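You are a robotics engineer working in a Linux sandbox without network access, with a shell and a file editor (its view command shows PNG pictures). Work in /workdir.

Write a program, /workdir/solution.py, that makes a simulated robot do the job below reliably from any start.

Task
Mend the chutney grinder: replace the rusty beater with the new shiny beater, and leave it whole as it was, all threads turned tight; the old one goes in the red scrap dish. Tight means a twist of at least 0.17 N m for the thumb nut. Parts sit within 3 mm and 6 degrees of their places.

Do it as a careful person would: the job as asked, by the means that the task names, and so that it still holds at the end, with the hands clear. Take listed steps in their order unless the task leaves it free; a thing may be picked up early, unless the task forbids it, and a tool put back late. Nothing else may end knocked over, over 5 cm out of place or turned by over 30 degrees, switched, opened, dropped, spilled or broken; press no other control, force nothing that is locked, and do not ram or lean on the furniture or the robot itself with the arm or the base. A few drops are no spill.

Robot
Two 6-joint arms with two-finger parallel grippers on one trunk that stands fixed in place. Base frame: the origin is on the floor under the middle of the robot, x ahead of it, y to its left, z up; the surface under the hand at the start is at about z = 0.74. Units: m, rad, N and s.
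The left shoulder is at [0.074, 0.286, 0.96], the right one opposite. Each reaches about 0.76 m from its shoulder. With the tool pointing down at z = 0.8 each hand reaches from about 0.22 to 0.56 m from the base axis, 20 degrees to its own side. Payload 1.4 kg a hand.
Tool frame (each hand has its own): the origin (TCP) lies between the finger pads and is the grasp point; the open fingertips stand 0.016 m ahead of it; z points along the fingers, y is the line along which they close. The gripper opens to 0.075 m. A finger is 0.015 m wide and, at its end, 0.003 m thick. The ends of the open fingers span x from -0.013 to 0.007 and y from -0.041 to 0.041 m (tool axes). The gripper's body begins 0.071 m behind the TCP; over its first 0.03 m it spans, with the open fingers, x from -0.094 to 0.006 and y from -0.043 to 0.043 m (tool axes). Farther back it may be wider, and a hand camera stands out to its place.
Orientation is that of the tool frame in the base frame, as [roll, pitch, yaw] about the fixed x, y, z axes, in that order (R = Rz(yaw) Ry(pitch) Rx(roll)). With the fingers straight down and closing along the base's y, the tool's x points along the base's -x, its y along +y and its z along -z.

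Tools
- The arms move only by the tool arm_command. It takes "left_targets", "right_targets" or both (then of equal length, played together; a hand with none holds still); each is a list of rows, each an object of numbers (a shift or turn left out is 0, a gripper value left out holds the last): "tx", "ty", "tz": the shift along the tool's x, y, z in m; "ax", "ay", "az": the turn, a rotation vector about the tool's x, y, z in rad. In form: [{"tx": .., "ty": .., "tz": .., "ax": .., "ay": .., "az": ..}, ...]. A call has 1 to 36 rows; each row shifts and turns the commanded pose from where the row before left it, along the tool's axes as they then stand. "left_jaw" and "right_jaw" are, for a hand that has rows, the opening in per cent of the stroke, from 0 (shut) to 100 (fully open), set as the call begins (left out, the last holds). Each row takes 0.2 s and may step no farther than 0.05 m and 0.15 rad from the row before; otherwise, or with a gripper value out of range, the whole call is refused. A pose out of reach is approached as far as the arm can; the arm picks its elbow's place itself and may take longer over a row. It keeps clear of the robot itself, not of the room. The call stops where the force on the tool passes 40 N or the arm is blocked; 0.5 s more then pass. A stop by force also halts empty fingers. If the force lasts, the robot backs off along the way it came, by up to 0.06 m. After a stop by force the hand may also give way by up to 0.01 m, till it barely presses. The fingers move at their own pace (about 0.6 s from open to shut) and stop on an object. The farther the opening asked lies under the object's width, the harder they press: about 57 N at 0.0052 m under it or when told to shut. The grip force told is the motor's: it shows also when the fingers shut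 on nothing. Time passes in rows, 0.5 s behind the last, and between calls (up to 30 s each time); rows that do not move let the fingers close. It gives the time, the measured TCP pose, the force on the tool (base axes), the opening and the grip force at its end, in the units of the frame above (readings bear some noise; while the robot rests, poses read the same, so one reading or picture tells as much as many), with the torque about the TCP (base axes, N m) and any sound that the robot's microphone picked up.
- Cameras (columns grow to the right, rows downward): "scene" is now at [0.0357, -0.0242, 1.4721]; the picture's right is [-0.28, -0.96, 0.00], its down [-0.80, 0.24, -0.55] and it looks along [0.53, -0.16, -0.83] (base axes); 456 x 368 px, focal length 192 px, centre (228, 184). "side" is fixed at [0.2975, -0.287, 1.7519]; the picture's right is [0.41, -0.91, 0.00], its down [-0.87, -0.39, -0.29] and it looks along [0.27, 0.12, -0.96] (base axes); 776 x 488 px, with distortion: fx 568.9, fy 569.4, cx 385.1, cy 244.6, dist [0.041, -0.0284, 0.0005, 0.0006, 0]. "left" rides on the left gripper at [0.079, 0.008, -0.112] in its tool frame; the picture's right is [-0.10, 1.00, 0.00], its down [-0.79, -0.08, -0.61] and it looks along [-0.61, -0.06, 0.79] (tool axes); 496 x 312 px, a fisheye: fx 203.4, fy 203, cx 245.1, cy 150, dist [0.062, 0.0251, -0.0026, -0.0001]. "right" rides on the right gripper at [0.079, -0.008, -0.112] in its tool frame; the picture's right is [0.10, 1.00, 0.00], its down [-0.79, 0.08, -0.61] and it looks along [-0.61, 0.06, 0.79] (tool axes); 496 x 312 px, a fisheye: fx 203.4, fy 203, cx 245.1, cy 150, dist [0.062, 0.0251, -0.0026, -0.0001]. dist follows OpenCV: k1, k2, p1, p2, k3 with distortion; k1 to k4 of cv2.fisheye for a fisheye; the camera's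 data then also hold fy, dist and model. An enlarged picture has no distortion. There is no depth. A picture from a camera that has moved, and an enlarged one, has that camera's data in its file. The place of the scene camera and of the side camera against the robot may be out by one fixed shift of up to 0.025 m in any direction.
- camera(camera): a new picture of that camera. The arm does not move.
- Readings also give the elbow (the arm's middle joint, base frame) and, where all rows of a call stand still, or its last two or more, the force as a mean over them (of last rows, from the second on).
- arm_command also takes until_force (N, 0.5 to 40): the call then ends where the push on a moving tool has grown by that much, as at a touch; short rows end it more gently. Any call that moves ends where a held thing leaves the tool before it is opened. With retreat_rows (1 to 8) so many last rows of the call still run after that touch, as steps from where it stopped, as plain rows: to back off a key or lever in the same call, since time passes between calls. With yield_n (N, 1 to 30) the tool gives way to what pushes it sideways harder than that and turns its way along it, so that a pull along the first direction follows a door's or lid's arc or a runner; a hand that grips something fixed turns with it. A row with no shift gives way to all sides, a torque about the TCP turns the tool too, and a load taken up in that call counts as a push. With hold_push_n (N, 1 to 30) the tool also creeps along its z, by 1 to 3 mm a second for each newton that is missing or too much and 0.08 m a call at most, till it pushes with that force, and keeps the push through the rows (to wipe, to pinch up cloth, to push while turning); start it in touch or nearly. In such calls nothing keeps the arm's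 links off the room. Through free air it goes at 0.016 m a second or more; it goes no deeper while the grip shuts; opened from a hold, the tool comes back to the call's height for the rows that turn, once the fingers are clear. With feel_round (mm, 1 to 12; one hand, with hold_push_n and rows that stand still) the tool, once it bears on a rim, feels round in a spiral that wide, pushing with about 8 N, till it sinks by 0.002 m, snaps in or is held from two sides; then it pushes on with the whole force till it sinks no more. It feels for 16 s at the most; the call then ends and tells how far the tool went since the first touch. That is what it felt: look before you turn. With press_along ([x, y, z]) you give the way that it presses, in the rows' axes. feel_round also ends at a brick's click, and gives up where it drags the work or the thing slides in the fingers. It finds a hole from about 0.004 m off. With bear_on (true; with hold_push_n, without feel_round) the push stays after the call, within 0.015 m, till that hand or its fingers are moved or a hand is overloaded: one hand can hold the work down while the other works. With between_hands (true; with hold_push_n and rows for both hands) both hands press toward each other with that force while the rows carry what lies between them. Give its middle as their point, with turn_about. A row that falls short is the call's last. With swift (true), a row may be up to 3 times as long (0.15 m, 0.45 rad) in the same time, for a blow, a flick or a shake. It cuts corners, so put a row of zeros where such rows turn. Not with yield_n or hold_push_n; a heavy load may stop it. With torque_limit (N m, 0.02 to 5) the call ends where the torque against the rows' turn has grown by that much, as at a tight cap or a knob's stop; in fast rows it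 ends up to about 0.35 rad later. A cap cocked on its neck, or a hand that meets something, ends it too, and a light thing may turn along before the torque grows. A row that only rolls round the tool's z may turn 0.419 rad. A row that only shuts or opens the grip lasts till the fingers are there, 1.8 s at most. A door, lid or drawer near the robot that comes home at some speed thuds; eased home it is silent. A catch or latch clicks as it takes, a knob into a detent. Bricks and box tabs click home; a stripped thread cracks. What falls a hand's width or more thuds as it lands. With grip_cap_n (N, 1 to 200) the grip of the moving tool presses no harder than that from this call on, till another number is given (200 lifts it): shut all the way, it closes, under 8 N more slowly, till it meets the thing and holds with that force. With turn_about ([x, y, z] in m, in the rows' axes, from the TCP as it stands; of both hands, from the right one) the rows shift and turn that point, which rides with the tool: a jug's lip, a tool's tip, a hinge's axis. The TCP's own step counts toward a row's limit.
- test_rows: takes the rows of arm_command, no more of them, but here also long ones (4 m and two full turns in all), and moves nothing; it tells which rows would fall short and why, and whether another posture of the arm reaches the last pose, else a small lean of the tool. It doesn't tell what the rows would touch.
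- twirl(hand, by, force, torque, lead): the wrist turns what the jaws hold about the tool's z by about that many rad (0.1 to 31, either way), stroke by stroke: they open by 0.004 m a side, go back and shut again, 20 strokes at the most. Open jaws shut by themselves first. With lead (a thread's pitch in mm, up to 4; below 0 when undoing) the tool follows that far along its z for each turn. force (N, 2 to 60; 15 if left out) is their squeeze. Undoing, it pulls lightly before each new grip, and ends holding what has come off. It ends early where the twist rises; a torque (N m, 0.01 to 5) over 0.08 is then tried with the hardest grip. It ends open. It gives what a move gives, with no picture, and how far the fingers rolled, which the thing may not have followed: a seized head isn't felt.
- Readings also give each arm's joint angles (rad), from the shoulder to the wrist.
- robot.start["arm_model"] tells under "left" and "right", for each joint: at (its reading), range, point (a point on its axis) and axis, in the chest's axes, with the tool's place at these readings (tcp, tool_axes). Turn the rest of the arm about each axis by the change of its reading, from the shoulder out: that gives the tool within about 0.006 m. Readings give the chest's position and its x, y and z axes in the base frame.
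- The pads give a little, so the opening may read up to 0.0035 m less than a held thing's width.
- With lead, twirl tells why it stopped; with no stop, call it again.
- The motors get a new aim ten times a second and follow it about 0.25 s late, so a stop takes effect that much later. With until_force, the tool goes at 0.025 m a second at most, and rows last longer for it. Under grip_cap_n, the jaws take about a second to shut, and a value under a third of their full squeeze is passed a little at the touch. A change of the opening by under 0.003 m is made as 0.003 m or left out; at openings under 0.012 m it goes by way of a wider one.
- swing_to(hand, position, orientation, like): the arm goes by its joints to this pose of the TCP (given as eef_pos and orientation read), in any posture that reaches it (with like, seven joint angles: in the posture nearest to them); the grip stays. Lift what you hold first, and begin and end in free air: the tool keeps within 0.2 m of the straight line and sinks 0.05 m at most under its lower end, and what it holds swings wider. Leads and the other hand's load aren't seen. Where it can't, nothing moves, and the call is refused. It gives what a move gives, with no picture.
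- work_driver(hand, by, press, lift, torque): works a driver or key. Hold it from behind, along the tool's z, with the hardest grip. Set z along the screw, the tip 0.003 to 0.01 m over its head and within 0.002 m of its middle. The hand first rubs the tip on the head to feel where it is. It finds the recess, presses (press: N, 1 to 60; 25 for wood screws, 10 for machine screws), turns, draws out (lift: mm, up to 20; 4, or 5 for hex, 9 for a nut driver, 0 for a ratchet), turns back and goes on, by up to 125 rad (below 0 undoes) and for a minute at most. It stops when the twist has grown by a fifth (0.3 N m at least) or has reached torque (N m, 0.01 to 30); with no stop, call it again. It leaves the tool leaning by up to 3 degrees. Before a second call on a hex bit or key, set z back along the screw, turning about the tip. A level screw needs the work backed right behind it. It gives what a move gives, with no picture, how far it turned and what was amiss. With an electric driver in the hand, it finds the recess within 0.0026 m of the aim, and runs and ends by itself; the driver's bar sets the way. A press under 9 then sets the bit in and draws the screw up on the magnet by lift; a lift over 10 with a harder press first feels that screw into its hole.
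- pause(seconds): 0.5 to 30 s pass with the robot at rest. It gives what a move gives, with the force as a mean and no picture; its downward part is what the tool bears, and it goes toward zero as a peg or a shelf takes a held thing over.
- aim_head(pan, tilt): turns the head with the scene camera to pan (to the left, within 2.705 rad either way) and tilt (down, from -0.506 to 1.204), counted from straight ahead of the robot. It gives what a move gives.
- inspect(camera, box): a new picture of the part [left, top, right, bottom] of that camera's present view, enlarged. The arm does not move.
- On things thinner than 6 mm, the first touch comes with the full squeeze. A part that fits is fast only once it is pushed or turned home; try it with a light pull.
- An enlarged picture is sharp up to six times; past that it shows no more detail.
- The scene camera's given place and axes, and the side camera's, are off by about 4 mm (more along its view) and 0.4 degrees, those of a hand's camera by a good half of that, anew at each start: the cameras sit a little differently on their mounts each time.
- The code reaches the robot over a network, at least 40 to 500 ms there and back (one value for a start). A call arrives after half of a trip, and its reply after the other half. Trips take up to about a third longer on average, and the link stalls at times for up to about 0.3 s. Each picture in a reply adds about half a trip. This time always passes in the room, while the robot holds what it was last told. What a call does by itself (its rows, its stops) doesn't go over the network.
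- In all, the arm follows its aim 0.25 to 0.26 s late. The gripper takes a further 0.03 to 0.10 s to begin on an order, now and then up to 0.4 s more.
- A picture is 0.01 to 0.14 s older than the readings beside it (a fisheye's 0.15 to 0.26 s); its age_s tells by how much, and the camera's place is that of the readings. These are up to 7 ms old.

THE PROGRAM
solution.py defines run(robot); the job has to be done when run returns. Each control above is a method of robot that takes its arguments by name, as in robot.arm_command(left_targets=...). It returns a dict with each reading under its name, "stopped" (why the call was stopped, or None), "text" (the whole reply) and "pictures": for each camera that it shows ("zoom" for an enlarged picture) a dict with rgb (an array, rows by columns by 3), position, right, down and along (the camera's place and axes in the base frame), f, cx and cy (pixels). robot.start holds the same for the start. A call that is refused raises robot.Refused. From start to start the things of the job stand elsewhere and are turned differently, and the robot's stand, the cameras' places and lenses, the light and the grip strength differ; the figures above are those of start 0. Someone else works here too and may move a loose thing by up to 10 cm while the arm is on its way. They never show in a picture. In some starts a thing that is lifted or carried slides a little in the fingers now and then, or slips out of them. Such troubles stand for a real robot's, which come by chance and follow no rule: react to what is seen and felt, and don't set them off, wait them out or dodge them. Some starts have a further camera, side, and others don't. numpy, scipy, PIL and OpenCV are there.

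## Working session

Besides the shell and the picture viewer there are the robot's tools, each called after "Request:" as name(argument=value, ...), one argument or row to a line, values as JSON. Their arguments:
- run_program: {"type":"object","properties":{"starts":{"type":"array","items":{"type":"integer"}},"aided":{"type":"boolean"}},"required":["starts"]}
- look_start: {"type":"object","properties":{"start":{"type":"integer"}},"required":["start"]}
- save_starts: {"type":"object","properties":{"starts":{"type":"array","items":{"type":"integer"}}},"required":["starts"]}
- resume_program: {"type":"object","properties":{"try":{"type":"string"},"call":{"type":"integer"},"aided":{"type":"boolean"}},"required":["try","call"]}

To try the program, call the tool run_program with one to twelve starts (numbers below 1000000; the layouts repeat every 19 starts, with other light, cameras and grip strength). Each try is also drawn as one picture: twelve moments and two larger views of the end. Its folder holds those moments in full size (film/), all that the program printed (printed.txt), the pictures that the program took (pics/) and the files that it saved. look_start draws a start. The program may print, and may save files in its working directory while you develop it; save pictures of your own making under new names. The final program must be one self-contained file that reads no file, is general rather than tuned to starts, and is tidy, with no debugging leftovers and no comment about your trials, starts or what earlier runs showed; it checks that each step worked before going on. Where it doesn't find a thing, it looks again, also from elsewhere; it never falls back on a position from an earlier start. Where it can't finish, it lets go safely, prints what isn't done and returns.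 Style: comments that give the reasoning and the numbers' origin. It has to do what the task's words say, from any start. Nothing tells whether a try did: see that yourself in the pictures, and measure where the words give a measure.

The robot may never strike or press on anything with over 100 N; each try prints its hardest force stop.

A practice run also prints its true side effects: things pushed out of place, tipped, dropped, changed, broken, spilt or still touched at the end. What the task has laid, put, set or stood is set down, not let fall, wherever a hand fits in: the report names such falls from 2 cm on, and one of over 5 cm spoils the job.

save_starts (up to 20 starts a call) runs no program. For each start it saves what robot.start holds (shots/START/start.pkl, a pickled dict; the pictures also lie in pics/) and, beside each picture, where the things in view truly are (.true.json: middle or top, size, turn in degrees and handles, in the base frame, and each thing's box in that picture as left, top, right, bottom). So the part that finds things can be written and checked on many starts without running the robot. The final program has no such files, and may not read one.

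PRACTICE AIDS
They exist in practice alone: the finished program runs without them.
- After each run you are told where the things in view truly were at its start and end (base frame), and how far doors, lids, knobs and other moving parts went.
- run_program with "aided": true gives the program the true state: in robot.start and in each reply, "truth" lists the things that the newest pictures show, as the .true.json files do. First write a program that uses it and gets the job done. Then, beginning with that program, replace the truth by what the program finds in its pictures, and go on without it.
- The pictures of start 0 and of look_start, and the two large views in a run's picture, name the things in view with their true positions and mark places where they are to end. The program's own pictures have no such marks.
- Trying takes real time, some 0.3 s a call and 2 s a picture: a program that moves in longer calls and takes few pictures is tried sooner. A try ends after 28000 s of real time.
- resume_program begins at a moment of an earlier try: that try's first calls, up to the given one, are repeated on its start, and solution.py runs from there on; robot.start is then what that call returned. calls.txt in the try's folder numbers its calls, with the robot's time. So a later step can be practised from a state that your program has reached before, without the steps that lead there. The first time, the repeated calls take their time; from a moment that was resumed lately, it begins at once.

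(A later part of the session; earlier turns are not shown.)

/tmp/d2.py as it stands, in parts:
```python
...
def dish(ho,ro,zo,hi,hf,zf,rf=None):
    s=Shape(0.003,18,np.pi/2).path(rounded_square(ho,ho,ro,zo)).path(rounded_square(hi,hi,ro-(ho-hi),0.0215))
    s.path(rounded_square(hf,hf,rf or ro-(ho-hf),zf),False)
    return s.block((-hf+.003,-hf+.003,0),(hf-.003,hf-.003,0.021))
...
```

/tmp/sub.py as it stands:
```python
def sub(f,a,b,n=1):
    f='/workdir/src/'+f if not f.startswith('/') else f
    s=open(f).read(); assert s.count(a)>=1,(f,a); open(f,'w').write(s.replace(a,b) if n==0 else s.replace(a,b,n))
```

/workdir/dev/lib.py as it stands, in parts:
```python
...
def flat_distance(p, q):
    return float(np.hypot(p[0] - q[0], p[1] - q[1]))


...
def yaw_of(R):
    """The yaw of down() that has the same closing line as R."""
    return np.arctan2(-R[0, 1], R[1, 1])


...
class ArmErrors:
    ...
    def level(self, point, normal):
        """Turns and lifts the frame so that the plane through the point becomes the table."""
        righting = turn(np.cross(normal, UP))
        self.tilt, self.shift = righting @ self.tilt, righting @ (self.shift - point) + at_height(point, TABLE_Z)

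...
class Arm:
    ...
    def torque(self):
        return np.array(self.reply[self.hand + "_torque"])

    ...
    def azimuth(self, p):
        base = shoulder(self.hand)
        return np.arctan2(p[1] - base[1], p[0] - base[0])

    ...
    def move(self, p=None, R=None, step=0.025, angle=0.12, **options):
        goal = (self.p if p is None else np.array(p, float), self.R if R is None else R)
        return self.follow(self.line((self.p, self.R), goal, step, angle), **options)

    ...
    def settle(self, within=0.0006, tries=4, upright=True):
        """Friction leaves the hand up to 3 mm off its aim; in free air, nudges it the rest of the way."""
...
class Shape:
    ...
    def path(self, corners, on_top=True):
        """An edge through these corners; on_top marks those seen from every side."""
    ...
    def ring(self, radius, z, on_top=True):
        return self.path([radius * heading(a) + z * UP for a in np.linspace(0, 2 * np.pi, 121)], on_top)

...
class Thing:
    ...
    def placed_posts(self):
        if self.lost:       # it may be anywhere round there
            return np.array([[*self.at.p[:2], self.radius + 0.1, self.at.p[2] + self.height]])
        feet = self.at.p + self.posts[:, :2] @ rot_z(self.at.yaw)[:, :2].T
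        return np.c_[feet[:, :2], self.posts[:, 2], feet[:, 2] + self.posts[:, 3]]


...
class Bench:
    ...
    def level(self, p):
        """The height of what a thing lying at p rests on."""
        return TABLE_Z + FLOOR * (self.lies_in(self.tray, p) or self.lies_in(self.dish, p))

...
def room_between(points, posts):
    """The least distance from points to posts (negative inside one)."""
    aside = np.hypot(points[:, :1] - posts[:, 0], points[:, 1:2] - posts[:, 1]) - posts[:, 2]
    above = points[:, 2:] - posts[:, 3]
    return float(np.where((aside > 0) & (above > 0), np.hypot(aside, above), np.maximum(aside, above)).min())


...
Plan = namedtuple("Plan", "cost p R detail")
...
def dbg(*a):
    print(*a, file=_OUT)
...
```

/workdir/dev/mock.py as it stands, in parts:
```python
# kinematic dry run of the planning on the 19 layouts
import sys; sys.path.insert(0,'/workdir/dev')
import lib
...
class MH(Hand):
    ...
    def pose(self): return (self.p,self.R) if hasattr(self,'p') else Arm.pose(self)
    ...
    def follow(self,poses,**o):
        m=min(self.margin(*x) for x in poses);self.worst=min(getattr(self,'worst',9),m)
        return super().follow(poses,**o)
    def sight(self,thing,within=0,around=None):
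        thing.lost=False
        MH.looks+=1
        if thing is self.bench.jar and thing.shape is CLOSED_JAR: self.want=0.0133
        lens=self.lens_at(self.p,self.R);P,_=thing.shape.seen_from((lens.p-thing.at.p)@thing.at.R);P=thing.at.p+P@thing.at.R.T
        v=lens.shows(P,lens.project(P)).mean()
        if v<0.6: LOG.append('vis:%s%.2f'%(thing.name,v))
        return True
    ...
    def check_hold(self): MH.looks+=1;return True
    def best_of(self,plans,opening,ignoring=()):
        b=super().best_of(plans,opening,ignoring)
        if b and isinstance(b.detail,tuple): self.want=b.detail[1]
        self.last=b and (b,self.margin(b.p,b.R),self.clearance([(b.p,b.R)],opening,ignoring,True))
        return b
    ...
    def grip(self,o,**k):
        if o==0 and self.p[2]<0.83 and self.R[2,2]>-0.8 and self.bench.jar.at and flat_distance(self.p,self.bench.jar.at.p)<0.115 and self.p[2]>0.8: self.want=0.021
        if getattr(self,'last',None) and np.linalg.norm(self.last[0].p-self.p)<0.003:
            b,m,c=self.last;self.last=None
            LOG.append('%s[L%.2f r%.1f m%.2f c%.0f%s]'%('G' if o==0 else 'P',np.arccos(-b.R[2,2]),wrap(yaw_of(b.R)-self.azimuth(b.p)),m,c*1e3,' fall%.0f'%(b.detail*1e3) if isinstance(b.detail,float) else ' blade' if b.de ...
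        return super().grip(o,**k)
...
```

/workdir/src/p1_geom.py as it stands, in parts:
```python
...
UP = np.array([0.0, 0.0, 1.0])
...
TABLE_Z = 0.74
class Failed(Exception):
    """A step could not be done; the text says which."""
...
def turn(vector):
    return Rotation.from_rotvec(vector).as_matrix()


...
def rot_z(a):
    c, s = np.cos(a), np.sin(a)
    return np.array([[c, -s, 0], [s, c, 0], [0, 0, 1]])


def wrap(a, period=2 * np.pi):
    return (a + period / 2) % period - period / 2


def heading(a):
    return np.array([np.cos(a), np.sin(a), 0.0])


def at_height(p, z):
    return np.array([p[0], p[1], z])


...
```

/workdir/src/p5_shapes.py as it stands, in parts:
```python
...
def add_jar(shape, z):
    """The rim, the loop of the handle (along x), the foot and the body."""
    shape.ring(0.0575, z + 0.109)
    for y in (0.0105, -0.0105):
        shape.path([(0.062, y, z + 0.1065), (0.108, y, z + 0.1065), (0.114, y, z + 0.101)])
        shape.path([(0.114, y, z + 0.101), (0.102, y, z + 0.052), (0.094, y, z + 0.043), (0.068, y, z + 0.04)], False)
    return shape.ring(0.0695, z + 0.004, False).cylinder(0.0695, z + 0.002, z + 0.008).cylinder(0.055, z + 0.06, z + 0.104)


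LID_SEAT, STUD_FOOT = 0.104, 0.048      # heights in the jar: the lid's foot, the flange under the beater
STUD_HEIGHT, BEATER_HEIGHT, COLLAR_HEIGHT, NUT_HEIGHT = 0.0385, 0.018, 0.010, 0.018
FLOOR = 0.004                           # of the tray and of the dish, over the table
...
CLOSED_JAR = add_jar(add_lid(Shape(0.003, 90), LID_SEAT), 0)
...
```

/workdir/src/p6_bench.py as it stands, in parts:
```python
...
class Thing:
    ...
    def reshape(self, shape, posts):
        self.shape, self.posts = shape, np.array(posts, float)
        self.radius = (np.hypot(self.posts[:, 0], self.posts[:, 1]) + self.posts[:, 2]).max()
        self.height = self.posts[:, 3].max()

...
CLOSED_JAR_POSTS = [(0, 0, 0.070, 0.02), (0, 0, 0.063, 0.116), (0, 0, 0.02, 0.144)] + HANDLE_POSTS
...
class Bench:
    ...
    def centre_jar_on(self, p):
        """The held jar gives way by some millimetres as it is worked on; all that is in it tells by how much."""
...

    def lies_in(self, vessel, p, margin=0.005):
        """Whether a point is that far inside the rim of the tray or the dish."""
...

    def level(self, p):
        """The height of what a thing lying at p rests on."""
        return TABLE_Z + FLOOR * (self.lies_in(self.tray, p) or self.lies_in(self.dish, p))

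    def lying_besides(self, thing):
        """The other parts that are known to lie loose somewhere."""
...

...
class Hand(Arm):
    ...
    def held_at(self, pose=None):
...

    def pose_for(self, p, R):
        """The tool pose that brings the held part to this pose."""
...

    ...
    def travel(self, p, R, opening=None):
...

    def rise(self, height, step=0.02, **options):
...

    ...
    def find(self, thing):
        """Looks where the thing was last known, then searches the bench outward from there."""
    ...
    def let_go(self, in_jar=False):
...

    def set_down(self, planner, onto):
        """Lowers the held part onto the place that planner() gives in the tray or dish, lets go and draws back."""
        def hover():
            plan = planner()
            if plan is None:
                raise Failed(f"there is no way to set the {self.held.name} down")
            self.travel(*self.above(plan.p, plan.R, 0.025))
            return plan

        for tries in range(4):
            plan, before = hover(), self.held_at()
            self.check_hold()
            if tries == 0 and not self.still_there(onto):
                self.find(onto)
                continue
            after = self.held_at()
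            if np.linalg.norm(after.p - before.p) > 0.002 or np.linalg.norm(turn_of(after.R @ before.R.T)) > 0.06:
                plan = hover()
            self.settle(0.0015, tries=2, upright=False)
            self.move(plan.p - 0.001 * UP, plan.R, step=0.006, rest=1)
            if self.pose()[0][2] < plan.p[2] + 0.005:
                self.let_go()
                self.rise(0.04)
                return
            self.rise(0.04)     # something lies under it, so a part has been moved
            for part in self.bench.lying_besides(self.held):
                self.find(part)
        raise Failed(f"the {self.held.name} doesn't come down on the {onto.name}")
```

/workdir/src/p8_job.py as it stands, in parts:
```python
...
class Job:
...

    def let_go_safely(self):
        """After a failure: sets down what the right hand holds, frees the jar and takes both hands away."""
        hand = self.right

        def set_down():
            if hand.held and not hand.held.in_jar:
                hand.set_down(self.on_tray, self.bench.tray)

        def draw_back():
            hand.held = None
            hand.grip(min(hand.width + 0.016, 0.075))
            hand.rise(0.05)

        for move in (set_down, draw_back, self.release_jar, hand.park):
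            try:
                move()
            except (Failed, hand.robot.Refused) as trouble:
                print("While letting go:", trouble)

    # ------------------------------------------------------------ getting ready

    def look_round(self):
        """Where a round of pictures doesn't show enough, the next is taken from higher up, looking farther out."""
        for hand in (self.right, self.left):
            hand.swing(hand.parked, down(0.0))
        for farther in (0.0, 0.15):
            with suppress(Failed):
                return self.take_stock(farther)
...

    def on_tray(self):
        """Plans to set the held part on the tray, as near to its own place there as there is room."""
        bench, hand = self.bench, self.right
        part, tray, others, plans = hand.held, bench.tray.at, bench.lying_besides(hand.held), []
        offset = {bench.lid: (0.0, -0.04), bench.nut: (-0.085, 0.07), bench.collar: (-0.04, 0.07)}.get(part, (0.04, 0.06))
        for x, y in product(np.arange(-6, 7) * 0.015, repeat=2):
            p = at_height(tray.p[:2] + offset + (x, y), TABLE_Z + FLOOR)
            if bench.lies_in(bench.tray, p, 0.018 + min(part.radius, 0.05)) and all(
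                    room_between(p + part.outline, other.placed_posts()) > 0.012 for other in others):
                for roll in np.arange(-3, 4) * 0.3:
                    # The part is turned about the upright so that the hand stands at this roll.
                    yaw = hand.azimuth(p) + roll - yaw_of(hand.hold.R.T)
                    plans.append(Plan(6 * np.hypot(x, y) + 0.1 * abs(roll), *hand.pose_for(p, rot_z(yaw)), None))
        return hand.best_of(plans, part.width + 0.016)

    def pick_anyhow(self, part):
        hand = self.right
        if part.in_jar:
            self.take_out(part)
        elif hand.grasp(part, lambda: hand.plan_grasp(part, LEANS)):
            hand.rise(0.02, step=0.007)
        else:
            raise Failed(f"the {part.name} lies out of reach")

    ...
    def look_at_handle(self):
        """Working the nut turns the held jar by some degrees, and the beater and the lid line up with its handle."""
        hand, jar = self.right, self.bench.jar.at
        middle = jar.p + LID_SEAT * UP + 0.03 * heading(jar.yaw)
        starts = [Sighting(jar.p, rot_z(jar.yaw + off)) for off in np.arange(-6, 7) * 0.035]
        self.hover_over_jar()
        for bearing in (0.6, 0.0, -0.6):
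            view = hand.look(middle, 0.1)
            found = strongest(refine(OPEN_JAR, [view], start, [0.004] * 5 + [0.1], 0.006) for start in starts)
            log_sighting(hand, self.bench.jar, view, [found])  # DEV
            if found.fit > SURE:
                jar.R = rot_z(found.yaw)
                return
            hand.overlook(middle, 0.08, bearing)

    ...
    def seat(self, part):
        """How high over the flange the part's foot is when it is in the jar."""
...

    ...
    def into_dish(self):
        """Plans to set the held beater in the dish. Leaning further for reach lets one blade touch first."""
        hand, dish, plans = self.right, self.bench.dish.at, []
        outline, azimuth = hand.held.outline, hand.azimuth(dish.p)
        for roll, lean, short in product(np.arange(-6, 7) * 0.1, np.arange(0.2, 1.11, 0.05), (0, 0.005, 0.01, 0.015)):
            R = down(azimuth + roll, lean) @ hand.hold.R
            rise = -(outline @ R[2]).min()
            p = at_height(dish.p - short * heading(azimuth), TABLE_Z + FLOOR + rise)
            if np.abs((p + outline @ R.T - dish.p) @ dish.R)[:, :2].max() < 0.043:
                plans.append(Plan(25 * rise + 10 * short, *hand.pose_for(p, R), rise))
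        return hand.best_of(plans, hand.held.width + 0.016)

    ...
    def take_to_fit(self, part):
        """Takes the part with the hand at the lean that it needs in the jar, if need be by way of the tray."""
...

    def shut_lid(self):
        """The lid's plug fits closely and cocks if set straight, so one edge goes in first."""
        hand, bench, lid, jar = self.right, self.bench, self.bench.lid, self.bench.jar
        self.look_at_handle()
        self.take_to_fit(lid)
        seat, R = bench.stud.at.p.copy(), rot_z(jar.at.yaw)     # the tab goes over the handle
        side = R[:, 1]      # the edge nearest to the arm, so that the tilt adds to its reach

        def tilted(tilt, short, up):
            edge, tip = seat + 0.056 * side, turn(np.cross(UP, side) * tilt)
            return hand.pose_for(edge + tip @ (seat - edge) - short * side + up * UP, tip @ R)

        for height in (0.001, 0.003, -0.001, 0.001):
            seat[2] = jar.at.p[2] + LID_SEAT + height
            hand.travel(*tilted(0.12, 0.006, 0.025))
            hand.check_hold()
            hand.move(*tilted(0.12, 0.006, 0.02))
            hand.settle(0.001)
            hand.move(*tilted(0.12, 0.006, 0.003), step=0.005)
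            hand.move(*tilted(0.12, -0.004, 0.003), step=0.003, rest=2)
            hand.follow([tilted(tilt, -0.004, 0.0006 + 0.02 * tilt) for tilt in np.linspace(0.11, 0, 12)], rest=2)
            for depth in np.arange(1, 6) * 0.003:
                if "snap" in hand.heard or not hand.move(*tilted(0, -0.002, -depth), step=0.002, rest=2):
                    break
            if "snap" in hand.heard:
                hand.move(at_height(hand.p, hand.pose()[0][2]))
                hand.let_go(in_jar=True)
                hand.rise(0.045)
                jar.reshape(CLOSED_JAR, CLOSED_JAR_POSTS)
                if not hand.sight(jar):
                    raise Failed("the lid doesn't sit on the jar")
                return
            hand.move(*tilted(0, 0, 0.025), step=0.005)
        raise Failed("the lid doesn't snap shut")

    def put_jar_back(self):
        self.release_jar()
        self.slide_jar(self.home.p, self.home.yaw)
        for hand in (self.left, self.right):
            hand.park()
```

```bash
cd /workdir && cp -r src dev/src_ctx8 && cat dev/sub.py && cat > /tmp/ed1.py <<'EOF'
import sys; sys.path.insert(0, '/workdir/dev')
from sub import sub

# ---- rim sighting gives the lid's seat
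sub('p8_job.py', '''        """Working the nut turns the held jar by some degrees, and the beater and the lid line up with its handle."""''',
 '''        """Working the nut turns and shifts the held jar a little; the beater and the lid line up with its handle."""''')
sub('p8_job.py', '''                jar.R = rot_z(found.yaw)
                return
''', '''                jar.p, jar.R = found.p + RIM * (found.R[:, 2] - UP), rot_z(found.yaw)       # upright under its rim
                return self.bench.centre_jar_on(jar.p)
''')
sub('p5_shapes.py', '''    shape.ring(0.0575, z + 0.109)
''', '''    shape.ring(0.0575, z + RIM)
''')
sub('p5_shapes.py', '''LID_SEAT, STUD_FOOT = 0.104, 0.048      # heights in the jar: the lid's foot, the flange under the beater
''', '''RIM, LID_SEAT, STUD_FOOT = 0.109, 0.104, 0.048      # heights in the jar: rim, lid's foot, flange under the beater
''')

src = open('/workdir/src/p8_job.py').read()
a, b = src.index('    def shut_lid(self):'), src.index('    def put_jar_back(self):')
src = src[:a] + '''    def shut_lid(self):
        hand, lid, jar = self.right, self.bench.lid, self.bench.jar
        self.look_at_handle()
        self.take_to_fit(lid)
        R = rot_z(jar.at.yaw)       # the tab goes over the handle
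        # The plug finds its way in over some 6 mm each way; this is the middle of that patch, in the jar's axes.
        aim = np.array([0.0015, 0.001, -0.001])
        for _ in range(7):
            if self.press_lid_home(jar.at.p + LID_SEAT * UP + R @ aim, R):
                hand.move(at_height(hand.p, hand.pose()[0][2]))
                hand.let_go(in_jar=True)
                hand.rise(0.045)
                jar.reshape(CLOSED_JAR, CLOSED_JAR_POSTS)
                if not hand.sight(jar):
                    raise Failed("the lid doesn't sit on the jar")
                return
            # The torque tells on which side the plug stands on the rim; the next aim lies away from there.
            bearing = np.arctan2(hand.torque[0], -hand.torque[1])
            dbg("NOTE lid stuck", aim, np.degrees(wrap(bearing - jar.at.yaw)), hand.force, hand.torque)  # DEV
            aim = np.clip(aim - 0.0025 * heading(bearing - jar.at.yaw), -0.006, 0.006)
            hand.rise(0.03, step=0.005)
        raise Failed("the lid doesn't snap shut")

    def press_lid_home(self, seat, R):
        """The lid's plug fits closely and cocks if set straight, so one edge goes in first. True if it snaps."""
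        hand, side = self.right, R[:, 1]        # the edge nearest to the arm, so that the tilt adds to its reach

        def tilted(tilt, short, up):
            edge, tip = seat + 0.056 * side, turn(np.cross(UP, side) * tilt)
            return hand.pose_for(edge + tip @ (seat - edge) - short * side + up * UP, tip @ R)

        hand.travel(*tilted(0.12, 0.006, 0.025))
        hand.check_hold()
        hand.move(*tilted(0.12, 0.006, 0.02))
        hand.settle(0.001)
        hand.move(*tilted(0.12, 0.006, 0.003), step=0.005)
        hand.move(*tilted(0.12, -0.002, 0.003), step=0.003, rest=2)
        hand.follow([tilted(tilt, -0.002, 0.0006 + 0.02 * tilt) for tilt in np.linspace(0.11, 0, 12)], rest=2)
        # The arm gives about 1 mm to 2 N, and the lid snaps at some 10 N. On the rim, the plug stands 5 mm high.
        for depth in np.arange(1, 6) * 0.003:
            on_rim = depth > 0.006 and hand.held_at().p[2] > seat[2] + 0.0045
            if "snap" in hand.heard or on_rim or not hand.move(*tilted(0, -0.001, -depth), step=0.002, rest=2):
                break
            dbg("   lid", depth, hand.held_at().p[2] - seat[2], hand.force, hand.heard)  # DEV
        return "snap" in hand.heard

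''' + src[b:]
open('/workdir/src/p8_job.py', 'w').write(src)

# ---- heights of the tray and the dish as they were sighted
sub('p6_bench.py', '''        """The height of what a thing lying at p rests on."""
        return TABLE_Z + FLOOR * (self.lies_in(self.tray, p) or self.lies_in(self.dish, p))
''', '''        """The height of what a thing lying at p rests on. Far out, the arm's frame is off by some millimetres."""
        return next((vessel.at.p[2] + FLOOR for vessel in (self.tray, self.dish) if self.lies_in(vessel, p)), TABLE_Z)
''')
sub('p8_job.py', "p = at_height(dish.p - short * heading(azimuth), TABLE_Z + FLOOR + rise)", "p = dish.p - short * heading(azimuth) + (FLOOR + rise) * UP")
sub('p6_bench.py', '''        for tries in range(4):
            plan, before = hover(), self.held_at()
''', '''        slack = 0.005
        for tries in range(4):
            plan, before = hover(), self.held_at()
''')
sub('p6_bench.py', '''            if self.pose()[0][2] < plan.p[2] + 0.005:
''', '''            if self.pose()[0][2] < plan.p[2] + slack:
''')
sub('p6_bench.py', '''            self.rise(0.04)     # something lies under it, so a part has been moved
            for part in self.bench.lying_besides(self.held):
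                self.find(part)
''', '''            self.rise(0.04)     # something lies under it, so a part may have been moved
            for part in self.bench.lying_besides(self.held):
                self.find(part)
            slack = 0.015       # with all parts placed anew, what it meets can only be the floor
''')
EOF
python3 /tmp/ed1.py; sed -n 1,60p src/p1_geom.py; cat dev/mock.py | head -80
```

```text
def sub(f,a,b,n=1):
    f='/workdir/src/'+f if not f.startswith('/') else f
    s=open(f).read(); assert s.count(a)>=1,(f,a); open(f,'w').write(s.replace(a,b) if n==0 else s.replace(a,b,n))
from collections import namedtuple
from contextlib import suppress
from itertools import product, takewhile

import cv2
import numpy as np
from scipy import ndimage
from scipy.linalg import block_diag
from scipy.optimize import least_squares
from scipy.spatial.transform import Rotation

UP = np.array([0.0, 0.0, 1.0])
SIDE = {"left": 1, "right": -1}
TABLE_Z = 0.74


class Failed(Exception):
    """A step could not be done; the text says which."""


# ---------------------------------------------------------------- geometry

def turn(vector):
    return Rotation.from_rotvec(vector).as_matrix()


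def turn_of(matrix):
    return Rotation.from_matrix(matrix).as_rotvec()


def rot_x(a):
    c, s = np.cos(a), np.sin(a)
    return np.array([[1, 0, 0], [0, c, -s], [0, s, c]])


def rot_y(a):
    c, s = np.cos(a), np.sin(a)
    return np.array([[c, 0, s], [0, 1, 0], [-s, 0, c]])


def rot_z(a):
    c, s = np.cos(a), np.sin(a)
    return np.array([[c, -s, 0], [s, c, 0], [0, 0, 1]])


def wrap(a, period=2 * np.pi):
    return (a + period / 2) % period - period / 2


def heading(a):
    return np.array([np.cos(a), np.sin(a), 0.0])


def at_height(p, z):
    return np.array([p[0], p[1], z])


def flat_distance(p, q):
    return float(np.hypot(p[0] - q[0], p[1] - q[1]))

# kinematic dry run of the planning on the 19 layouts
import sys; sys.path.insert(0,'/workdir/dev')
import lib
from lib import *
from lay import LAY
import traceback
START=pickle.load(open('/workdir/shots/0/start.pkl','rb'))
class Rob:
    start=START
    class Refused(Exception): pass
LOG=[]
class MH(Hand):
    _w=0.075; rows=0; want=0.0; heard='pop snap'; tq=0
    def pose(self): return (self.p,self.R) if hasattr(self,'p') else Arm.pose(self)
    width=property(lambda s:s._w)
    force=property(lambda s:np.array([0,0,s.fz]));fz=0
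    torque=property(lambda s:np.array([0,0,s.tq]))
    def reset(self): self.command=forward(self.hand,self.errors.joints_for(self.p,self.R));self.trim=np.zeros(3);self.unsure=False
    def _send(self,rows,jaw=None,**o):
        MH.rows+=len(rows)+4
        if jaw is not None: self._w=jaw if jaw>0 else self.want
        if 'torque_limit' in o: 
            self.n=getattr(self,'n',0)+1
            return self.n<14
        return True
    def follow(self,poses,**o):
        m=min(self.margin(*x) for x in poses);self.worst=min(getattr(self,'worst',9),m)
        return super().follow(poses,**o)
    def sight(self,thing,within=0,around=None):
        thing.lost=False
        MH.looks+=1
        if thing is self.bench.jar and thing.shape is CLOSED_JAR: self.want=0.0133
        lens=self.lens_at(self.p,self.R);P,_=thing.shape.seen_from((lens.p-thing.at.p)@thing.at.R);P=thing.at.p+P@thing.at.R.T
        v=lens.shows(P,lens.project(P)).mean()
        if v<0.6: LOG.append('vis:%s%.2f'%(thing.name,v))
        return True
    def still_there(self,t): MH.looks+=1;return True
    def check_hold(self): MH.looks+=1;return True
    def best_of(self,plans,opening,ignoring=()):
        b=super().best_of(plans,opening,ignoring)
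        if b and isinstance(b.detail,tuple): self.want=b.detail[1]
        self.last=b and (b,self.margin(b.p,b.R),self.clearance([(b.p,b.R)],opening,ignoring,True))
        return b
    def grasp(self,part,planner):
        self.want=part.width;return super().grasp(part,planner)
    def grip(self,o,**k):
        if o==0 and self.p[2]<0.83 and self.R[2,2]>-0.8 and self.bench.jar.at and flat_distance(self.p,self.bench.jar.at.p)<0.115 and self.p[2]>0.8: self.want=0.021
        if getattr(self,'last',None) and np.linalg.norm(self.last[0].p-self.p)<0.003:
            b,m,c=self.last;self.last=None
            LOG.append('%s[L%.2f r%.1f m%.2f c%.0f%s]'%('G' if o==0 else 'P',np.arccos(-b.R[2,2]),wrap(yaw_of(b.R)-self.azimuth(b.p)),m,c*1e3,' fall%.0f'%(b.detail*1e3) if isinstance(b.detail,float) else ' blade' if b.detail and b.detail[1]<0.01 else ''))
        return super().grip(o,**k)
def dry(n,T=None,verbose=False,rng=None):
    T=T or LAY[n];lib.Hand=MH;LOG.clear();MH.rows=MH.looks=0
    lib.dbg=lambda *a:(LOG.append('jar:%s%s%.2f'%(a[1][0],'H' if a[2] else 'f',a[4])) if a[0]=='jar move' else LOG.append('room%.2f/%.0f'%(a[1],a[2]*1e3)) if a[0]=='NOTE room' else None)
    lib.log_sighting=lambda *a:None
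    j=Job(Rob);b=j.bench
    for h in (j.left,j.right):
        h.p,h.R=h.parked,down(0)
        if rng is not None: h.errors.x[1:6]=rng.normal(0,1,5)*[.01,.01,.05,.05,.05]
    for t in (b.jar,b.tray,b.dish,b.new):
        p,y,_=true_foot(t.name,T);t.at=Sighting(at_height(p,0.74),rot_z(np.radians(y)))
    b.tray.at.R=rot_z(b.tray.at.yaw+np.pi/2);b.limit=b.tray.at.p[1]-0.12
    g=b.new.at;b.new.at=None;b.new.lost=False;lib.search=lambda *a,**k:[g];j.views=[]
    cnt=[0]
    def free():
        cnt[0]+=1
        if cnt[0]==4: j.undone,b.nut.in_jar=6,False
        return cnt[0]==4
    j.nut_is_free=free; j.look_at_handle=j.hover_over_jar
    t0=time.time()
    for i,(what,step) in enumerate(j.steps()):
        if i==0: continue
        LOG.append('|%d'%i)
        if 'tighten' in what: MH.torque=property(lambda s:np.array([0,0,(j.free_yaws[1]-yaw_of(s.R))*0.5]))
        try: step()
        except Failed as e: LOG.append('FAILED '+str(e));break
    print(n,' '.join(LOG),'worst %.2f %.2f'%(j.left.worst if hasattr(j.left,'worst') else 9,j.right.worst),'t%d looks%d cpu%.0f'%(MH.rows*0.2,MH.looks,time.time()-t0))
if __name__=='__main__':
    for n in [int(a) for a in sys.argv[1:]] or range(19): dry(n)
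```

```bash
cd /workdir && grep -n "STEP 7" -A200 runs/046_start40/out.txt | grep -v "swing" | cut -c1-220 | sed -n 20,75p
```

```text
299-  . r t504.2 n2  [ 0.7485 -0.3357  0.8007] e [ 1.1  0.4 -0.5] [ 0.2  0.3 -0.1] F [-6.9  1.2  1.5] T [ 0.01  0.05 -0.02] w 0.0168 g 54.6 
300-  . r t506.0 n6  [ 0.7505 -0.3358  0.7813] e [3.1 0.3 6. ] [ 0.1 -0.7 -0.2] F [-6.6  0.4  4.4] T [ 0.01  0.12 -0.01] w 0.0168 g 55.3 
301-  . r t507.2 n3  [ 0.7477 -0.337   0.8094] e [ 0.3 -0.9 -5.8] [ 0.2  0.5 -0.2] F [-0.3  0.7 -2. ] T [-0.02 -0.06 -0.07] w 0.0168 g 55.5 
303-  . r t511.5 n14  [ 0.4953 -0.35    0.8323] e [ 2.4  0.  -2.4] [ 0.2 -0.3  0.3] F [ 6.4 -0.4 -0.9] T [0.   0.03 0.02] w 0.0168 g 55.0 
304-  view 51 r
305-S r v51 lid [ 0.4862 -0.3581  0.748 ] y155 t0.1 fit [0.88, 0.88, 0.88, 0.88, 0.88, 0.88, 0.81, 0.8, 0.79, 0.67, 0.53, 0.54, 0.53] dguess [-0.7 -1.5  4. ] dtrue [1.9 1.4 4. ] y1 t0
307-  . r t516.0 n9  [ 0.4614 -0.2475  0.8367] e [-2.5  0.2  0.9] [0.2 0.3 0.2] F [ 5.2  1.  -1. ] T [0.02 0.05 0.02] w 0.0168 g 55.4 
308-  view 52 r
309-S r v52 thumb nut [ 0.416  -0.2616  0.7455] y-4 t0.0 fit [0.87, 0.87, 0.87, 0.87, 0.45, 0.44, 0.41, 0.38, 0.36, 0.3, 0.17, 0.16] dguess [ 0.7 -1.2  1.5] dtrue [0.  1.4 1.5] y3 t0
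311-  . r t519.2 n7  [ 0.487  -0.2495  0.8409] e [-0.5  1.7 -0.6] [0.1 0.4 0.3] F [ 4.1  0.8 -0.9] T [ 0.   -0.01  0.02] w 0.0168 g 55.1 
312-  view 53 r
313-S r v53 collar [ 0.4601 -0.2632  0.7459] y-0 t0.0 fit [0.85, 0.85, 0.84, 0.84, 0.84, 0.84, 0.84, 0.84, 0.53, 0.34, 0.27, 0.25] dguess [-0.6 -2.   1.9] dtrue [1.1 0.8 1.9] y42 t0
315-  . r t522.5 n8  [ 0.5457 -0.2607  0.9012] e [-1.1  0.6  0.4] [ 0.  -0.2  0.1] F [-5.7 -0.3 -1.1] T [ 0.02 -0.01 -0.05] w 0.0168 g 55.1 
316-  view 54 r
317-S r v54 shiny beater [ 0.5439 -0.271   0.7416] y1 t0.1 fit [0.78, 0.78, 0.78, 0.78, 0.78, 0.78, 0.78, 0.78, 0.78, 0.77, 0.62, 0.49, 0.41] dguess [ 1.  -2.  -2.4] dtrue [ 1.9  2.  -2.4] y0 t0
319-  . r t527.7 n14  [ 0.7458 -0.3389  0.7982] e [-2.2 -0.6 -0.8] [ 0.1  0.9 -0.3] F [-5.2  0.1  0.6] T [ 0.    0.07 -0.03] w 0.0168 g 54.6 
320-  view 55 r
321-S r v55 rusty beater* [ 0.7605 -0.3361  0.7793] y98 t31.4 fit [0.73] dguess [ 0.  -0.2 -0.5] dtrue [6.5 4.9 7.3] y1 t31
322-  . r t529.0 n2  [ 0.7492 -0.3389  0.7994] e [ 1.3 -0.6  0.4] [ 0.   0.4 -0.4] F [-6.9  0.8  0.6] T [-0.02 -0.01 -0.02] w 0.0168 g 55.2 
323-  . r t530.9 n6  [ 0.7527 -0.34    0.7803] e [ 4.7 -1.7  7.4] [ 0.1 -1.1 -0.3] F [ 7.4 -1.   4. ] T [-0.05  0.22 -0.03] w 0.0168 g 55.1 
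324-  . r t532.2 n3  [ 0.7462 -0.3382  0.8085] e [ 0.2  0.1 -4.5] [ 0.2  0.8 -0.2] F [-8.3 -0.3 -1.6] T [ 0.03 -0.08 -0.01] w 0.0168 g 55.7 
326-  . r t536.8 n15  [ 0.4922 -0.3519  0.8392] e [-0.1 -0.4  0.5] [ 0.1 -0.1  0.2] F [-3.9  0.1 -0.8] T [ 0.02 -0.01  0.02] w 0.0168 g 54.8 
327-  view 56 r
328-S r v56 lid [ 0.4858 -0.3574  0.7475] y155 t0.1 fit [0.89, 0.88, 0.88, 0.88, 0.88, 0.89, 0.88, 0.88, 0.81, 0.8, 0.79, 0.51, 0.48] dguess [-0.5  0.6 -0.5] dtrue [1.5 2.  3.5] y1 t0
330-  . r t541.3 n9  [ 0.4644 -0.2493  0.8356] e [-0.2 -0.3 -1.6] [0.1 0.1 0.1] F [ 6.   1.1 -1.2] T [-0.01  0.    0.01] w 0.0168 g 55.2 
331-  view 57 r
332-S r v57 thumb nut [ 0.4157 -0.2619  0.7457] y-3 t0.0 fit [0.88, 0.87, 0.87, 0.86, 0.46, 0.45, 0.37, 0.37, 0.37, 0.34, 0.16, 0.16] dguess [-0.3 -0.3  0.2] dtrue [-0.3  1.1  1.7] y4 t0
334-  . r t544.4 n7  [ 0.4867 -0.2527  0.8413] e [-0.3  0.6 -2.2] [0.1 0.4 0.1] F [ 4.3  0.4 -1.4] T [0.01 0.06 0.03] w 0.0168 g 55.3 
335-  view 58 r
336-S r v58 collar [ 0.4601 -0.2635  0.7461] y-0 t0.0 fit [0.84, 0.84, 0.84, 0.84, 0.84, 0.84, 0.84, 0.84, 0.6, 0.34, 0.26, 0.2] dguess [-0.  -0.3  0.2] dtrue [1.1 0.5 2.1] y42 t0
338-  . r t547.8 n8  [ 0.5483 -0.2617  0.8998] e [0.5 1.8 1.3] [ 0.1 -0.   0.2] F [-5.   0.1 -1. ] T [ 0.   -0.01 -0.03] w 0.0168 g 54.6 
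339-  view 59 r
340-S r v59 shiny beater [ 0.5441 -0.2714  0.7418] y1 t0.1 fit [0.77, 0.77, 0.77, 0.77, 0.77, 0.77, 0.77, 0.77, 0.77, 0.77, 0.61, 0.47, 0.43] dguess [ 0.2 -0.5  0.1] dtrue [ 2.1  1.6 -2.2] y0 t0
342-  . r t553.2 n14  [ 0.7462 -0.3384  0.7986] e [-2.2 -0.1 -0.4] [-0.1  0.9 -0.3] F [-3.9  0.2  0.1] T [-0.02  0.06  0.01] w 0.0168 g 55.1 
343-  view 60 r
344-S r v60 rusty beater* [ 0.7607 -0.3357  0.7798] y98 t31.5 fit [0.76] dguess [ 0.1 -0.2 -0.4] dtrue [6.7 6.3 7.8] y1 t31
345-  . r t554.5 n2  [ 0.7488 -0.3388  0.799 ] e [ 0.4 -0.5  0.1] [-0.1  0.5 -0.3] F [-7.7  2.1  1.2] T [ 0.   -0.04 -0.02] w 0.0168 g 55.2 
346-  . r t556.3 n6  [ 0.7524 -0.3397  0.7797] e [ 4.  -1.4  6.7] [-0.1 -0.4 -0.2] F [-6.6  0.4  5.5] T [-0.02  0.15 -0.07] w 0.0168 g 54.8 
347-  . r t557.7 n3  [ 0.7475 -0.3393  0.8091] e [ 1.2 -1.  -3.8] [-0.   0.4 -0.2] F [ 7.9 -0.3 -1.9] T [ 0.03 -0.06 -0.01] w 0.0168 g 55.0 
349-  . r t562.2 n15  [ 0.4919 -0.3481  0.8363] e [ 0.1  2.8 -1.9] [0.3 0.2 0.2] F [ 7.5 -0.8 -0.4] T [0.01 0.   0.02] w 0.0168 g 54.8 
350-  view 61 r
351-S r v61 lid [ 0.4861 -0.358   0.7479] y155 t0.1 fit [0.87, 0.87, 0.87, 0.88, 0.87, 0.86, 0.85, 0.81, 0.79, 0.78, 0.72, 0.51, 0.48] dguess [ 0.4 -0.6  0.3] dtrue [1.8 1.5 3.9] y1 t0
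353-  . r t566.7 n9  [ 0.4646 -0.2493  0.8364] e [ 0.2  0.1 -1.1] [0.2 0.3 0.1] F [ 6.   0.8 -1.1] T [-0.01  0.02 -0.01] w 0.0168 g 54.8 
354-  view 62 r
355-S r v62 thumb nut [ 0.4161 -0.2621  0.7457] y-3 t0.1 fit [0.85, 0.85, 0.85, 0.84, 0.46, 0.44, 0.39, 0.38, 0.38, 0.37, 0.19, 0.16] dguess [ 0.3 -0.2  0. ] dtrue [0.1 0.9 1.7] y4 t0
357-  . r t569.9 n7  [ 0.4861 -0.2537  0.8418] e [-0.8 -0.  -1.9] [0.1 0.5 0.1] F [ 4.6  0.8 -1. ] T [-0.01  0.01  0.03] w 0.0168 g 55.2 
358-  view 63 r
359-S r v63 collar [ 0.4602 -0.2636  0.7462] y-0 t0.0 fit [0.84, 0.84, 0.84, 0.84, 0.84, 0.84, 0.84, 0.84, 0.72, 0.35, 0.24, 0.22] dguess [ 0.1 -0.1  0.1] dtrue [1.2 0.4 2.2] y42 t0
361-  . r t573.2 n8  [ 0.5494 -0.2637  0.8997] e [1.4 0.2 1.1] [ 0.1 -0.1  0.1] F [-5.8 -0.  -1.1] T [-0.01 -0.03 -0.05] w 0.0168 g 54.8 
362-  view 64 r
363-S r v64 shiny beater [ 0.5439 -0.2711  0.742 ] y1 t0.2 fit [0.76, 0.76, 0.76, 0.76, 0.76, 0.76, 0.76, 0.76, 0.76, 0.75, 0.61, 0.48, 0.42] dguess [-0.2  0.3  0.2] dtrue [ 1.9  1.9 -2. ] y0 t0
365-  . r t578.6 n14  [ 0.7444 -0.3391  0.7982] e [-3.9 -0.7 -0.7] [-0.2  0.8 -0.4] F [-8.2  1.2  0.6] T [-0.04  0.1  -0.01] w 0.0168 g 55.2 
366-  view 65 r
367-S r v65 rusty beater* [ 0.7589 -0.3363  0.7793] y98 t31.5 fit [0.76] dguess [-0.  -0.1 -0.5] dtrue [6.9 6.7 7.3] y1 t31
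368-  . r t579.9 n2  [ 0.7494 -0.3385  0.8005] e [ 1.1 -0.1  1.6] [-0.2 -0.  -0.3] F [-7.8  0.8  1. ] T [ 0.01 -0.06 -0.03] w 0.0168 g 55.0 
369-  . r t581.7 n6  [ 0.7523 -0.3382  0.7796] e [4.  0.2 6.6] [-0.3 -0.6 -0.2] F [-6.9  0.   4.6] T [ 0.01  0.15 -0.03] w 0.0168 g 55.0 
```

```bash
cd /workdir && grep "scrap dish" runs/04[356]*/out.txt | grep "S r v[0-9]" | awk -F'dtrue' '{print substr($1,1,75), $2}' | awk '!s[$1]++' | cut -c1-130; cat > /tmp/ed2.py <<'EOF'
import sys; sys.path.insert(0, '/workdir/dev')
from sub import sub
src = open('/workdir/src/p8_job.py').read()
a, b = src.index('    def on_tray(self):'), src.index('    def pick_anyhow(self, part):')
src = src[:a] + '''    def on_tray(self):
        """Plans to set the held part at its own place on the tray, else near to that, else on the bare bench."""
        bench, part, tray = self.bench, self.right.held, self.bench.tray.at.p
        own = tray + {bench.lid: (0, -0.04, 0), bench.nut: (-0.085, 0.07, 0), bench.collar: (-0.04, 0.07, 0)}.get(part, (0.04, 0.06, 0))
        near = [own + (x, y, 0) for x, y in product(np.arange(-6, 7) * 0.015, repeat=2)]
        beyond = [tray + (x, y, 0) for x, y in product(np.arange(11) * 0.03, repeat=2)]
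        return (self.on_one_of([p for p in near if bench.lies_in(bench.tray, p, 0.018 + min(part.radius, 0.05))], own)
                or self.on_one_of([p for p in beyond if bench.level(p) == TABLE_Z], own))

    def on_one_of(self, spots, wished):
        hand, part, plans = self.right, self.right.held, []
        for p in spots:
            p = at_height(p, self.bench.level(p))
            if all(room_between(p + part.outline, other.placed_posts()) > 0.012 for other in self.bench.lying_besides(part)):
                for roll in np.arange(-3, 4) * 0.3:
                    # The part is turned about the upright so that the hand stands at this roll.
                    yaw = hand.azimuth(p) + roll - yaw_of(hand.hold.R.T)
                    plans.append(Plan(6 * flat_distance(p, wished) + 0.1 * abs(roll), *hand.pose_for(p, rot_z(yaw)), None))
        return hand.best_of(plans, part.width + 0.016)

''' + src[b:]
a, b = src.index('    def let_go_safely(self):'), src.index('    # ------------------------------------------------------------ getting ready')
src = src[:a] + '''    def let_go_safely(self):
        """After a failure: sets down what the right hand holds, frees the jar and takes both hands away."""
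        hand = self.right

        def empty_hand():       # a part that can't be set down stays in the fingers rather than fall
            if hand.held and not hand.held.in_jar:
                return hand.set_down(self.on_tray, self.bench.tray)
            hand.held = None
            hand.grip(min(hand.width + 0.016, 0.075))
            hand.rise(0.05)

        for move in (empty_hand, self.release_jar, hand.park):
            try:
                move()
            except (Failed, hand.robot.Refused) as trouble:
                print("While letting go:", trouble)

''' + src[b:]
open('/workdir/src/p8_job.py', 'w').write(src)
EOF
python3 /tmp/ed2.py && dev/b.sh && time python3 dev/mock.py 0 2 9 | cut -c1-900
```

```text
runs/043_start10/out.txt:S r v46 scrap dish [ 0.6802 -0.3695  0.7422] y10 t  [-3.8  2.5  2.2] y89 t0
runs/043_start11/out.txt:S r v48 scrap dish [ 0.5966 -0.3971  0.742 ] y83 t  [-3.4 -4.1  2. ] y-1 t0
runs/043_start12/out.txt:S r v50 scrap dish [ 0.7098 -0.3081  0.7429] y23 t  [-3.2  2.9  2.9] y-1 t0
runs/043_start13/out.txt:S r v46 scrap dish [ 0.6459 -0.3318  0.7424] y17 t  [-2.1 -0.8  2.4] y90 t0
runs/043_start14/out.txt:S r v46 scrap dish [ 0.7178 -0.3095  0.7433] y62 t  [ 1.8 12.5  3.3] y0 t0
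runs/043_start15/out.txt:S r v46 scrap dish [ 0.631  -0.3783  0.7419] y66 t  [-3.   0.7  1.9] y0 t0
runs/043_start16/out.txt:S r v46 scrap dish [ 0.6759 -0.3877  0.741 ] y82 t  [-5.1  0.3  1. ] y-1 t0
runs/043_start17/out.txt:S r v46 scrap dish [ 0.6092 -0.3268  0.7415] y20 t  [1.2 7.2 1.5] y-89 t0
runs/043_start6/out.txt:S r v46 scrap dish [ 0.7117 -0.3202  0.7419] y13 t0  [-0.3  0.8  1.9] y1 t0
runs/043_start7/out.txt:S r v46 scrap dish [ 0.6824 -0.3791  0.743 ] y5 t0.  [-0.6  8.9  3. ] y-89 t0
runs/043_start8/out.txt:S r v48 scrap dish [ 0.641  -0.3341  0.7422] y49 t0  [-2.   5.9  2.2] y-90 t0
runs/043_start9/out.txt:S r v46 scrap dish [ 0.7469 -0.3194  0.7427] y72 t0  [ 0.9 10.6  2.7] y-89 t0
runs/045_start22/out.txt:S r v48 scrap dish [ 0.7352 -0.3256  0.7434] y17 t  [2.2 6.4 3.4] y0 t0
runs/045_start23/out.txt:S r v48 scrap dish [ 0.7213 -0.2802  0.7398] y40 t  [ 7.3  1.8 -0.2] y0 t0
runs/045_start26/out.txt:S r v46 scrap dish [ 0.6823 -0.3799  0.7424] y5 t0  [-0.7  8.1  2.4] y-89 t0
runs/045_start30/out.txt:S r v50 scrap dish [ 0.598  -0.3945  0.7419] y83 t  [-2.  -1.5  1.9] y-1 t0
runs/045_start31/out.txt:S r v50 scrap dish [ 0.7095 -0.3082  0.7438] y24 t  [-3.5  2.8  3.8] y-0 t0
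runs/045_start32/out.txt:S r v46 scrap dish [ 0.644  -0.3308  0.742 ] y17 t  [-4.   0.2  2. ] y90 t0
runs/045_start33/out.txt:S r v46 scrap dish [ 0.7251 -0.3082  0.7396] y62 t  [ 9.1 13.8 -0.4] y0 t0
runs/045_start34/out.txt:S r v46 scrap dish [ 0.6304 -0.3788  0.7419] y66 t  [-3.6  0.2  1.9] y0 t0
runs/045_start35/out.txt:S r v46 scrap dish [ 0.6753 -0.3878  0.741 ] y83 t  [-5.7  0.2  1. ] y-0 t0
runs/045_start36/out.txt:S r v46 scrap dish [ 0.6088 -0.3266  0.7398] y19 t  [ 0.8  7.4 -0.2] y-90 t0
runs/045_start38/out.txt:S r v46 scrap dish [ 0.6671 -0.4407  0.7397] y-0 t  [ 1.1 -2.7 -0.3] y-0 t0
runs/045_start39/out.txt:S r v46 scrap dish [ 0.7942 -0.3473  0.743 ] y22 t  [-3.8  3.7  3. ] y-0 t0
runs/046_start40/out.txt:S r v48 scrap dish [ 0.773  -0.3358  0.7455] y81 t  [1.  6.2 5.5] y1 t0
runs/046_start41/out.txt:S r v48 scrap dish [ 0.7342 -0.3277  0.7441] y17 t  [1.2 4.3 4.1] y0 t0
runs/046_start42/out.txt:S r v48 scrap dish [ 0.7208 -0.2792  0.7418] y40 t  [6.8 2.8 1.8] y0 t0
runs/046_start43/out.txt:S r v46 scrap dish [ 0.6168 -0.3039  0.7427] y-1 t  [ 4.8 -8.9  2.7] y-89 t0
runs/046_start44/out.txt:S r v46 scrap dish [ 0.7126 -0.3214  0.7431] y13 t  [ 0.6 -0.4  3.1] y1 t0
runs/046_start45/out.txt:S r v46 scrap dish [ 0.6824 -0.3782  0.7425] y5 t0  [-0.6  9.8  2.5] y-89 t0
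runs/046_start46/out.txt:S r v46 scrap dish [ 0.6406 -0.3346  0.7423] y49 t  [-2.4  5.4  2.3] y-90 t0
runs/046_start47/out.txt:S r v46 scrap dish [ 0.7461 -0.3215  0.7414] y72 t  [0.1 8.5 1.4] y-89 t0
runs/046_start48/out.txt:S r v46 scrap dish [ 0.68   -0.3701  0.742 ] y10 t  [-4.   1.9  2. ] y89 t0
runs/046_start49/out.txt:S r v50 scrap dish [ 0.5972 -0.3937  0.7427] y83 t  [-2.8 -0.7  2.7] y-1 t0
runs/046_start50/out.txt:S r v48 scrap dish [ 0.71   -0.3068  0.7436] y23 t  [-3.   4.2  3.6] y-1 t0
runs/046_start51/out.txt:S r v46 scrap dish [ 0.6452 -0.3329  0.7425] y17 t  [-2.8 -1.9  2.5] y90 t0
0 |1 G[L0.50 r0.6 m0.33 c57] P[L0.50 r0.0 m1.08 c19] |2 jar:rf0.00 |3 vis:jar0.55 |4 G[L0.00 r-1.4 m0.42 c39] P[L0.00 r0.3 m0.59 c11] |5 P[L0.00 r0.0 m0.97 c17] |6 G[L0.30 r-0.8 m0.89 c9] P[L0.30 r0.0 m0.93 c19] |7 G[L0.38 r0.2 m1.16 c4] P[L0.60 r0.0 m0.31 c14 fall2] |8 G[L0.38 r0.0 m1.24 c23] room1.16/4 |9 G[L0.30 r0.8 m0.98 c15] room1.01/9 |10 G[L0.00 r0.4 m0.98 c15] room0.30/7 |11 |12 G[L0.00 r0.3 m0.59 c26] |13 jar:rf0.00 worst 0.14 0.10 t637 looks44 cpu4
2 |1 G[L0.75 r0.0 m0.35 c17] P[L0.75 r0.0 m1.01 c19] |2 jar:lf-0.25 jar:rf0.25 |3 |4 G[L0.00 r-1.3 m0.30 c39] P[L0.00 r0.3 m0.51 c12] |5 P[L0.00 r0.0 m0.86 c17] |6 G[L0.30 r-0.4 m0.89 c9] P[L0.30 r-0.0 m1.16 c20] |7 G[L0.38 r0.3 m1.08 c4] P[L0.95 r0.1 m0.17 c8 fall12] |8 G[L0.38 r-1.6 m0.40 c23] room1.08/4 |9 G[L0.30 r0.6 m1.16 c13] room0.92/9 |10 G[L0.00 r0.2 m0.86 c13] room0.31/7 |11 |12 G[L0.00 r0.3 m0.51 c37] |13 jar:rf0.25 jar:lf-0.25 worst 0.11 0.10 t670 looks48 cpu4
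9 |1 G[L0.60 r0.1 m0.55 c45] P[L0.60 r0.0 m0.94 c19] |2 jar:rf0.00 |3 vis:jar0.55 |4 G[L0.00 r-1.4 m0.42 c39] P[L0.00 r-0.3 m0.74 c13] |5 P[L0.00 r0.0 m0.98 c16] |6 G[L0.30 r-0.2 m1.00 c9] P[L0.30 r0.0 m0.92 c13] |7 G[L0.38 r0.2 m1.16 c4] P[L0.90 r0.0 m0.36 c15 fall10] |8 G[L0.38 r0.0 m1.21 c18] room1.16/4 |9 G[L0.30 r-0.8 m0.96 c13] room1.01/9 |10 G[L0.00 r0.2 m0.98 c13] room0.30/7 |11 |12 G[L0.00 r-0.3 m0.74 c15] |13 jar:rf0.00 worst 0.14 0.10 t636 looks44 cpu4
real	0m13.696s
user	0m13.527s
sys	0m0.171s
```

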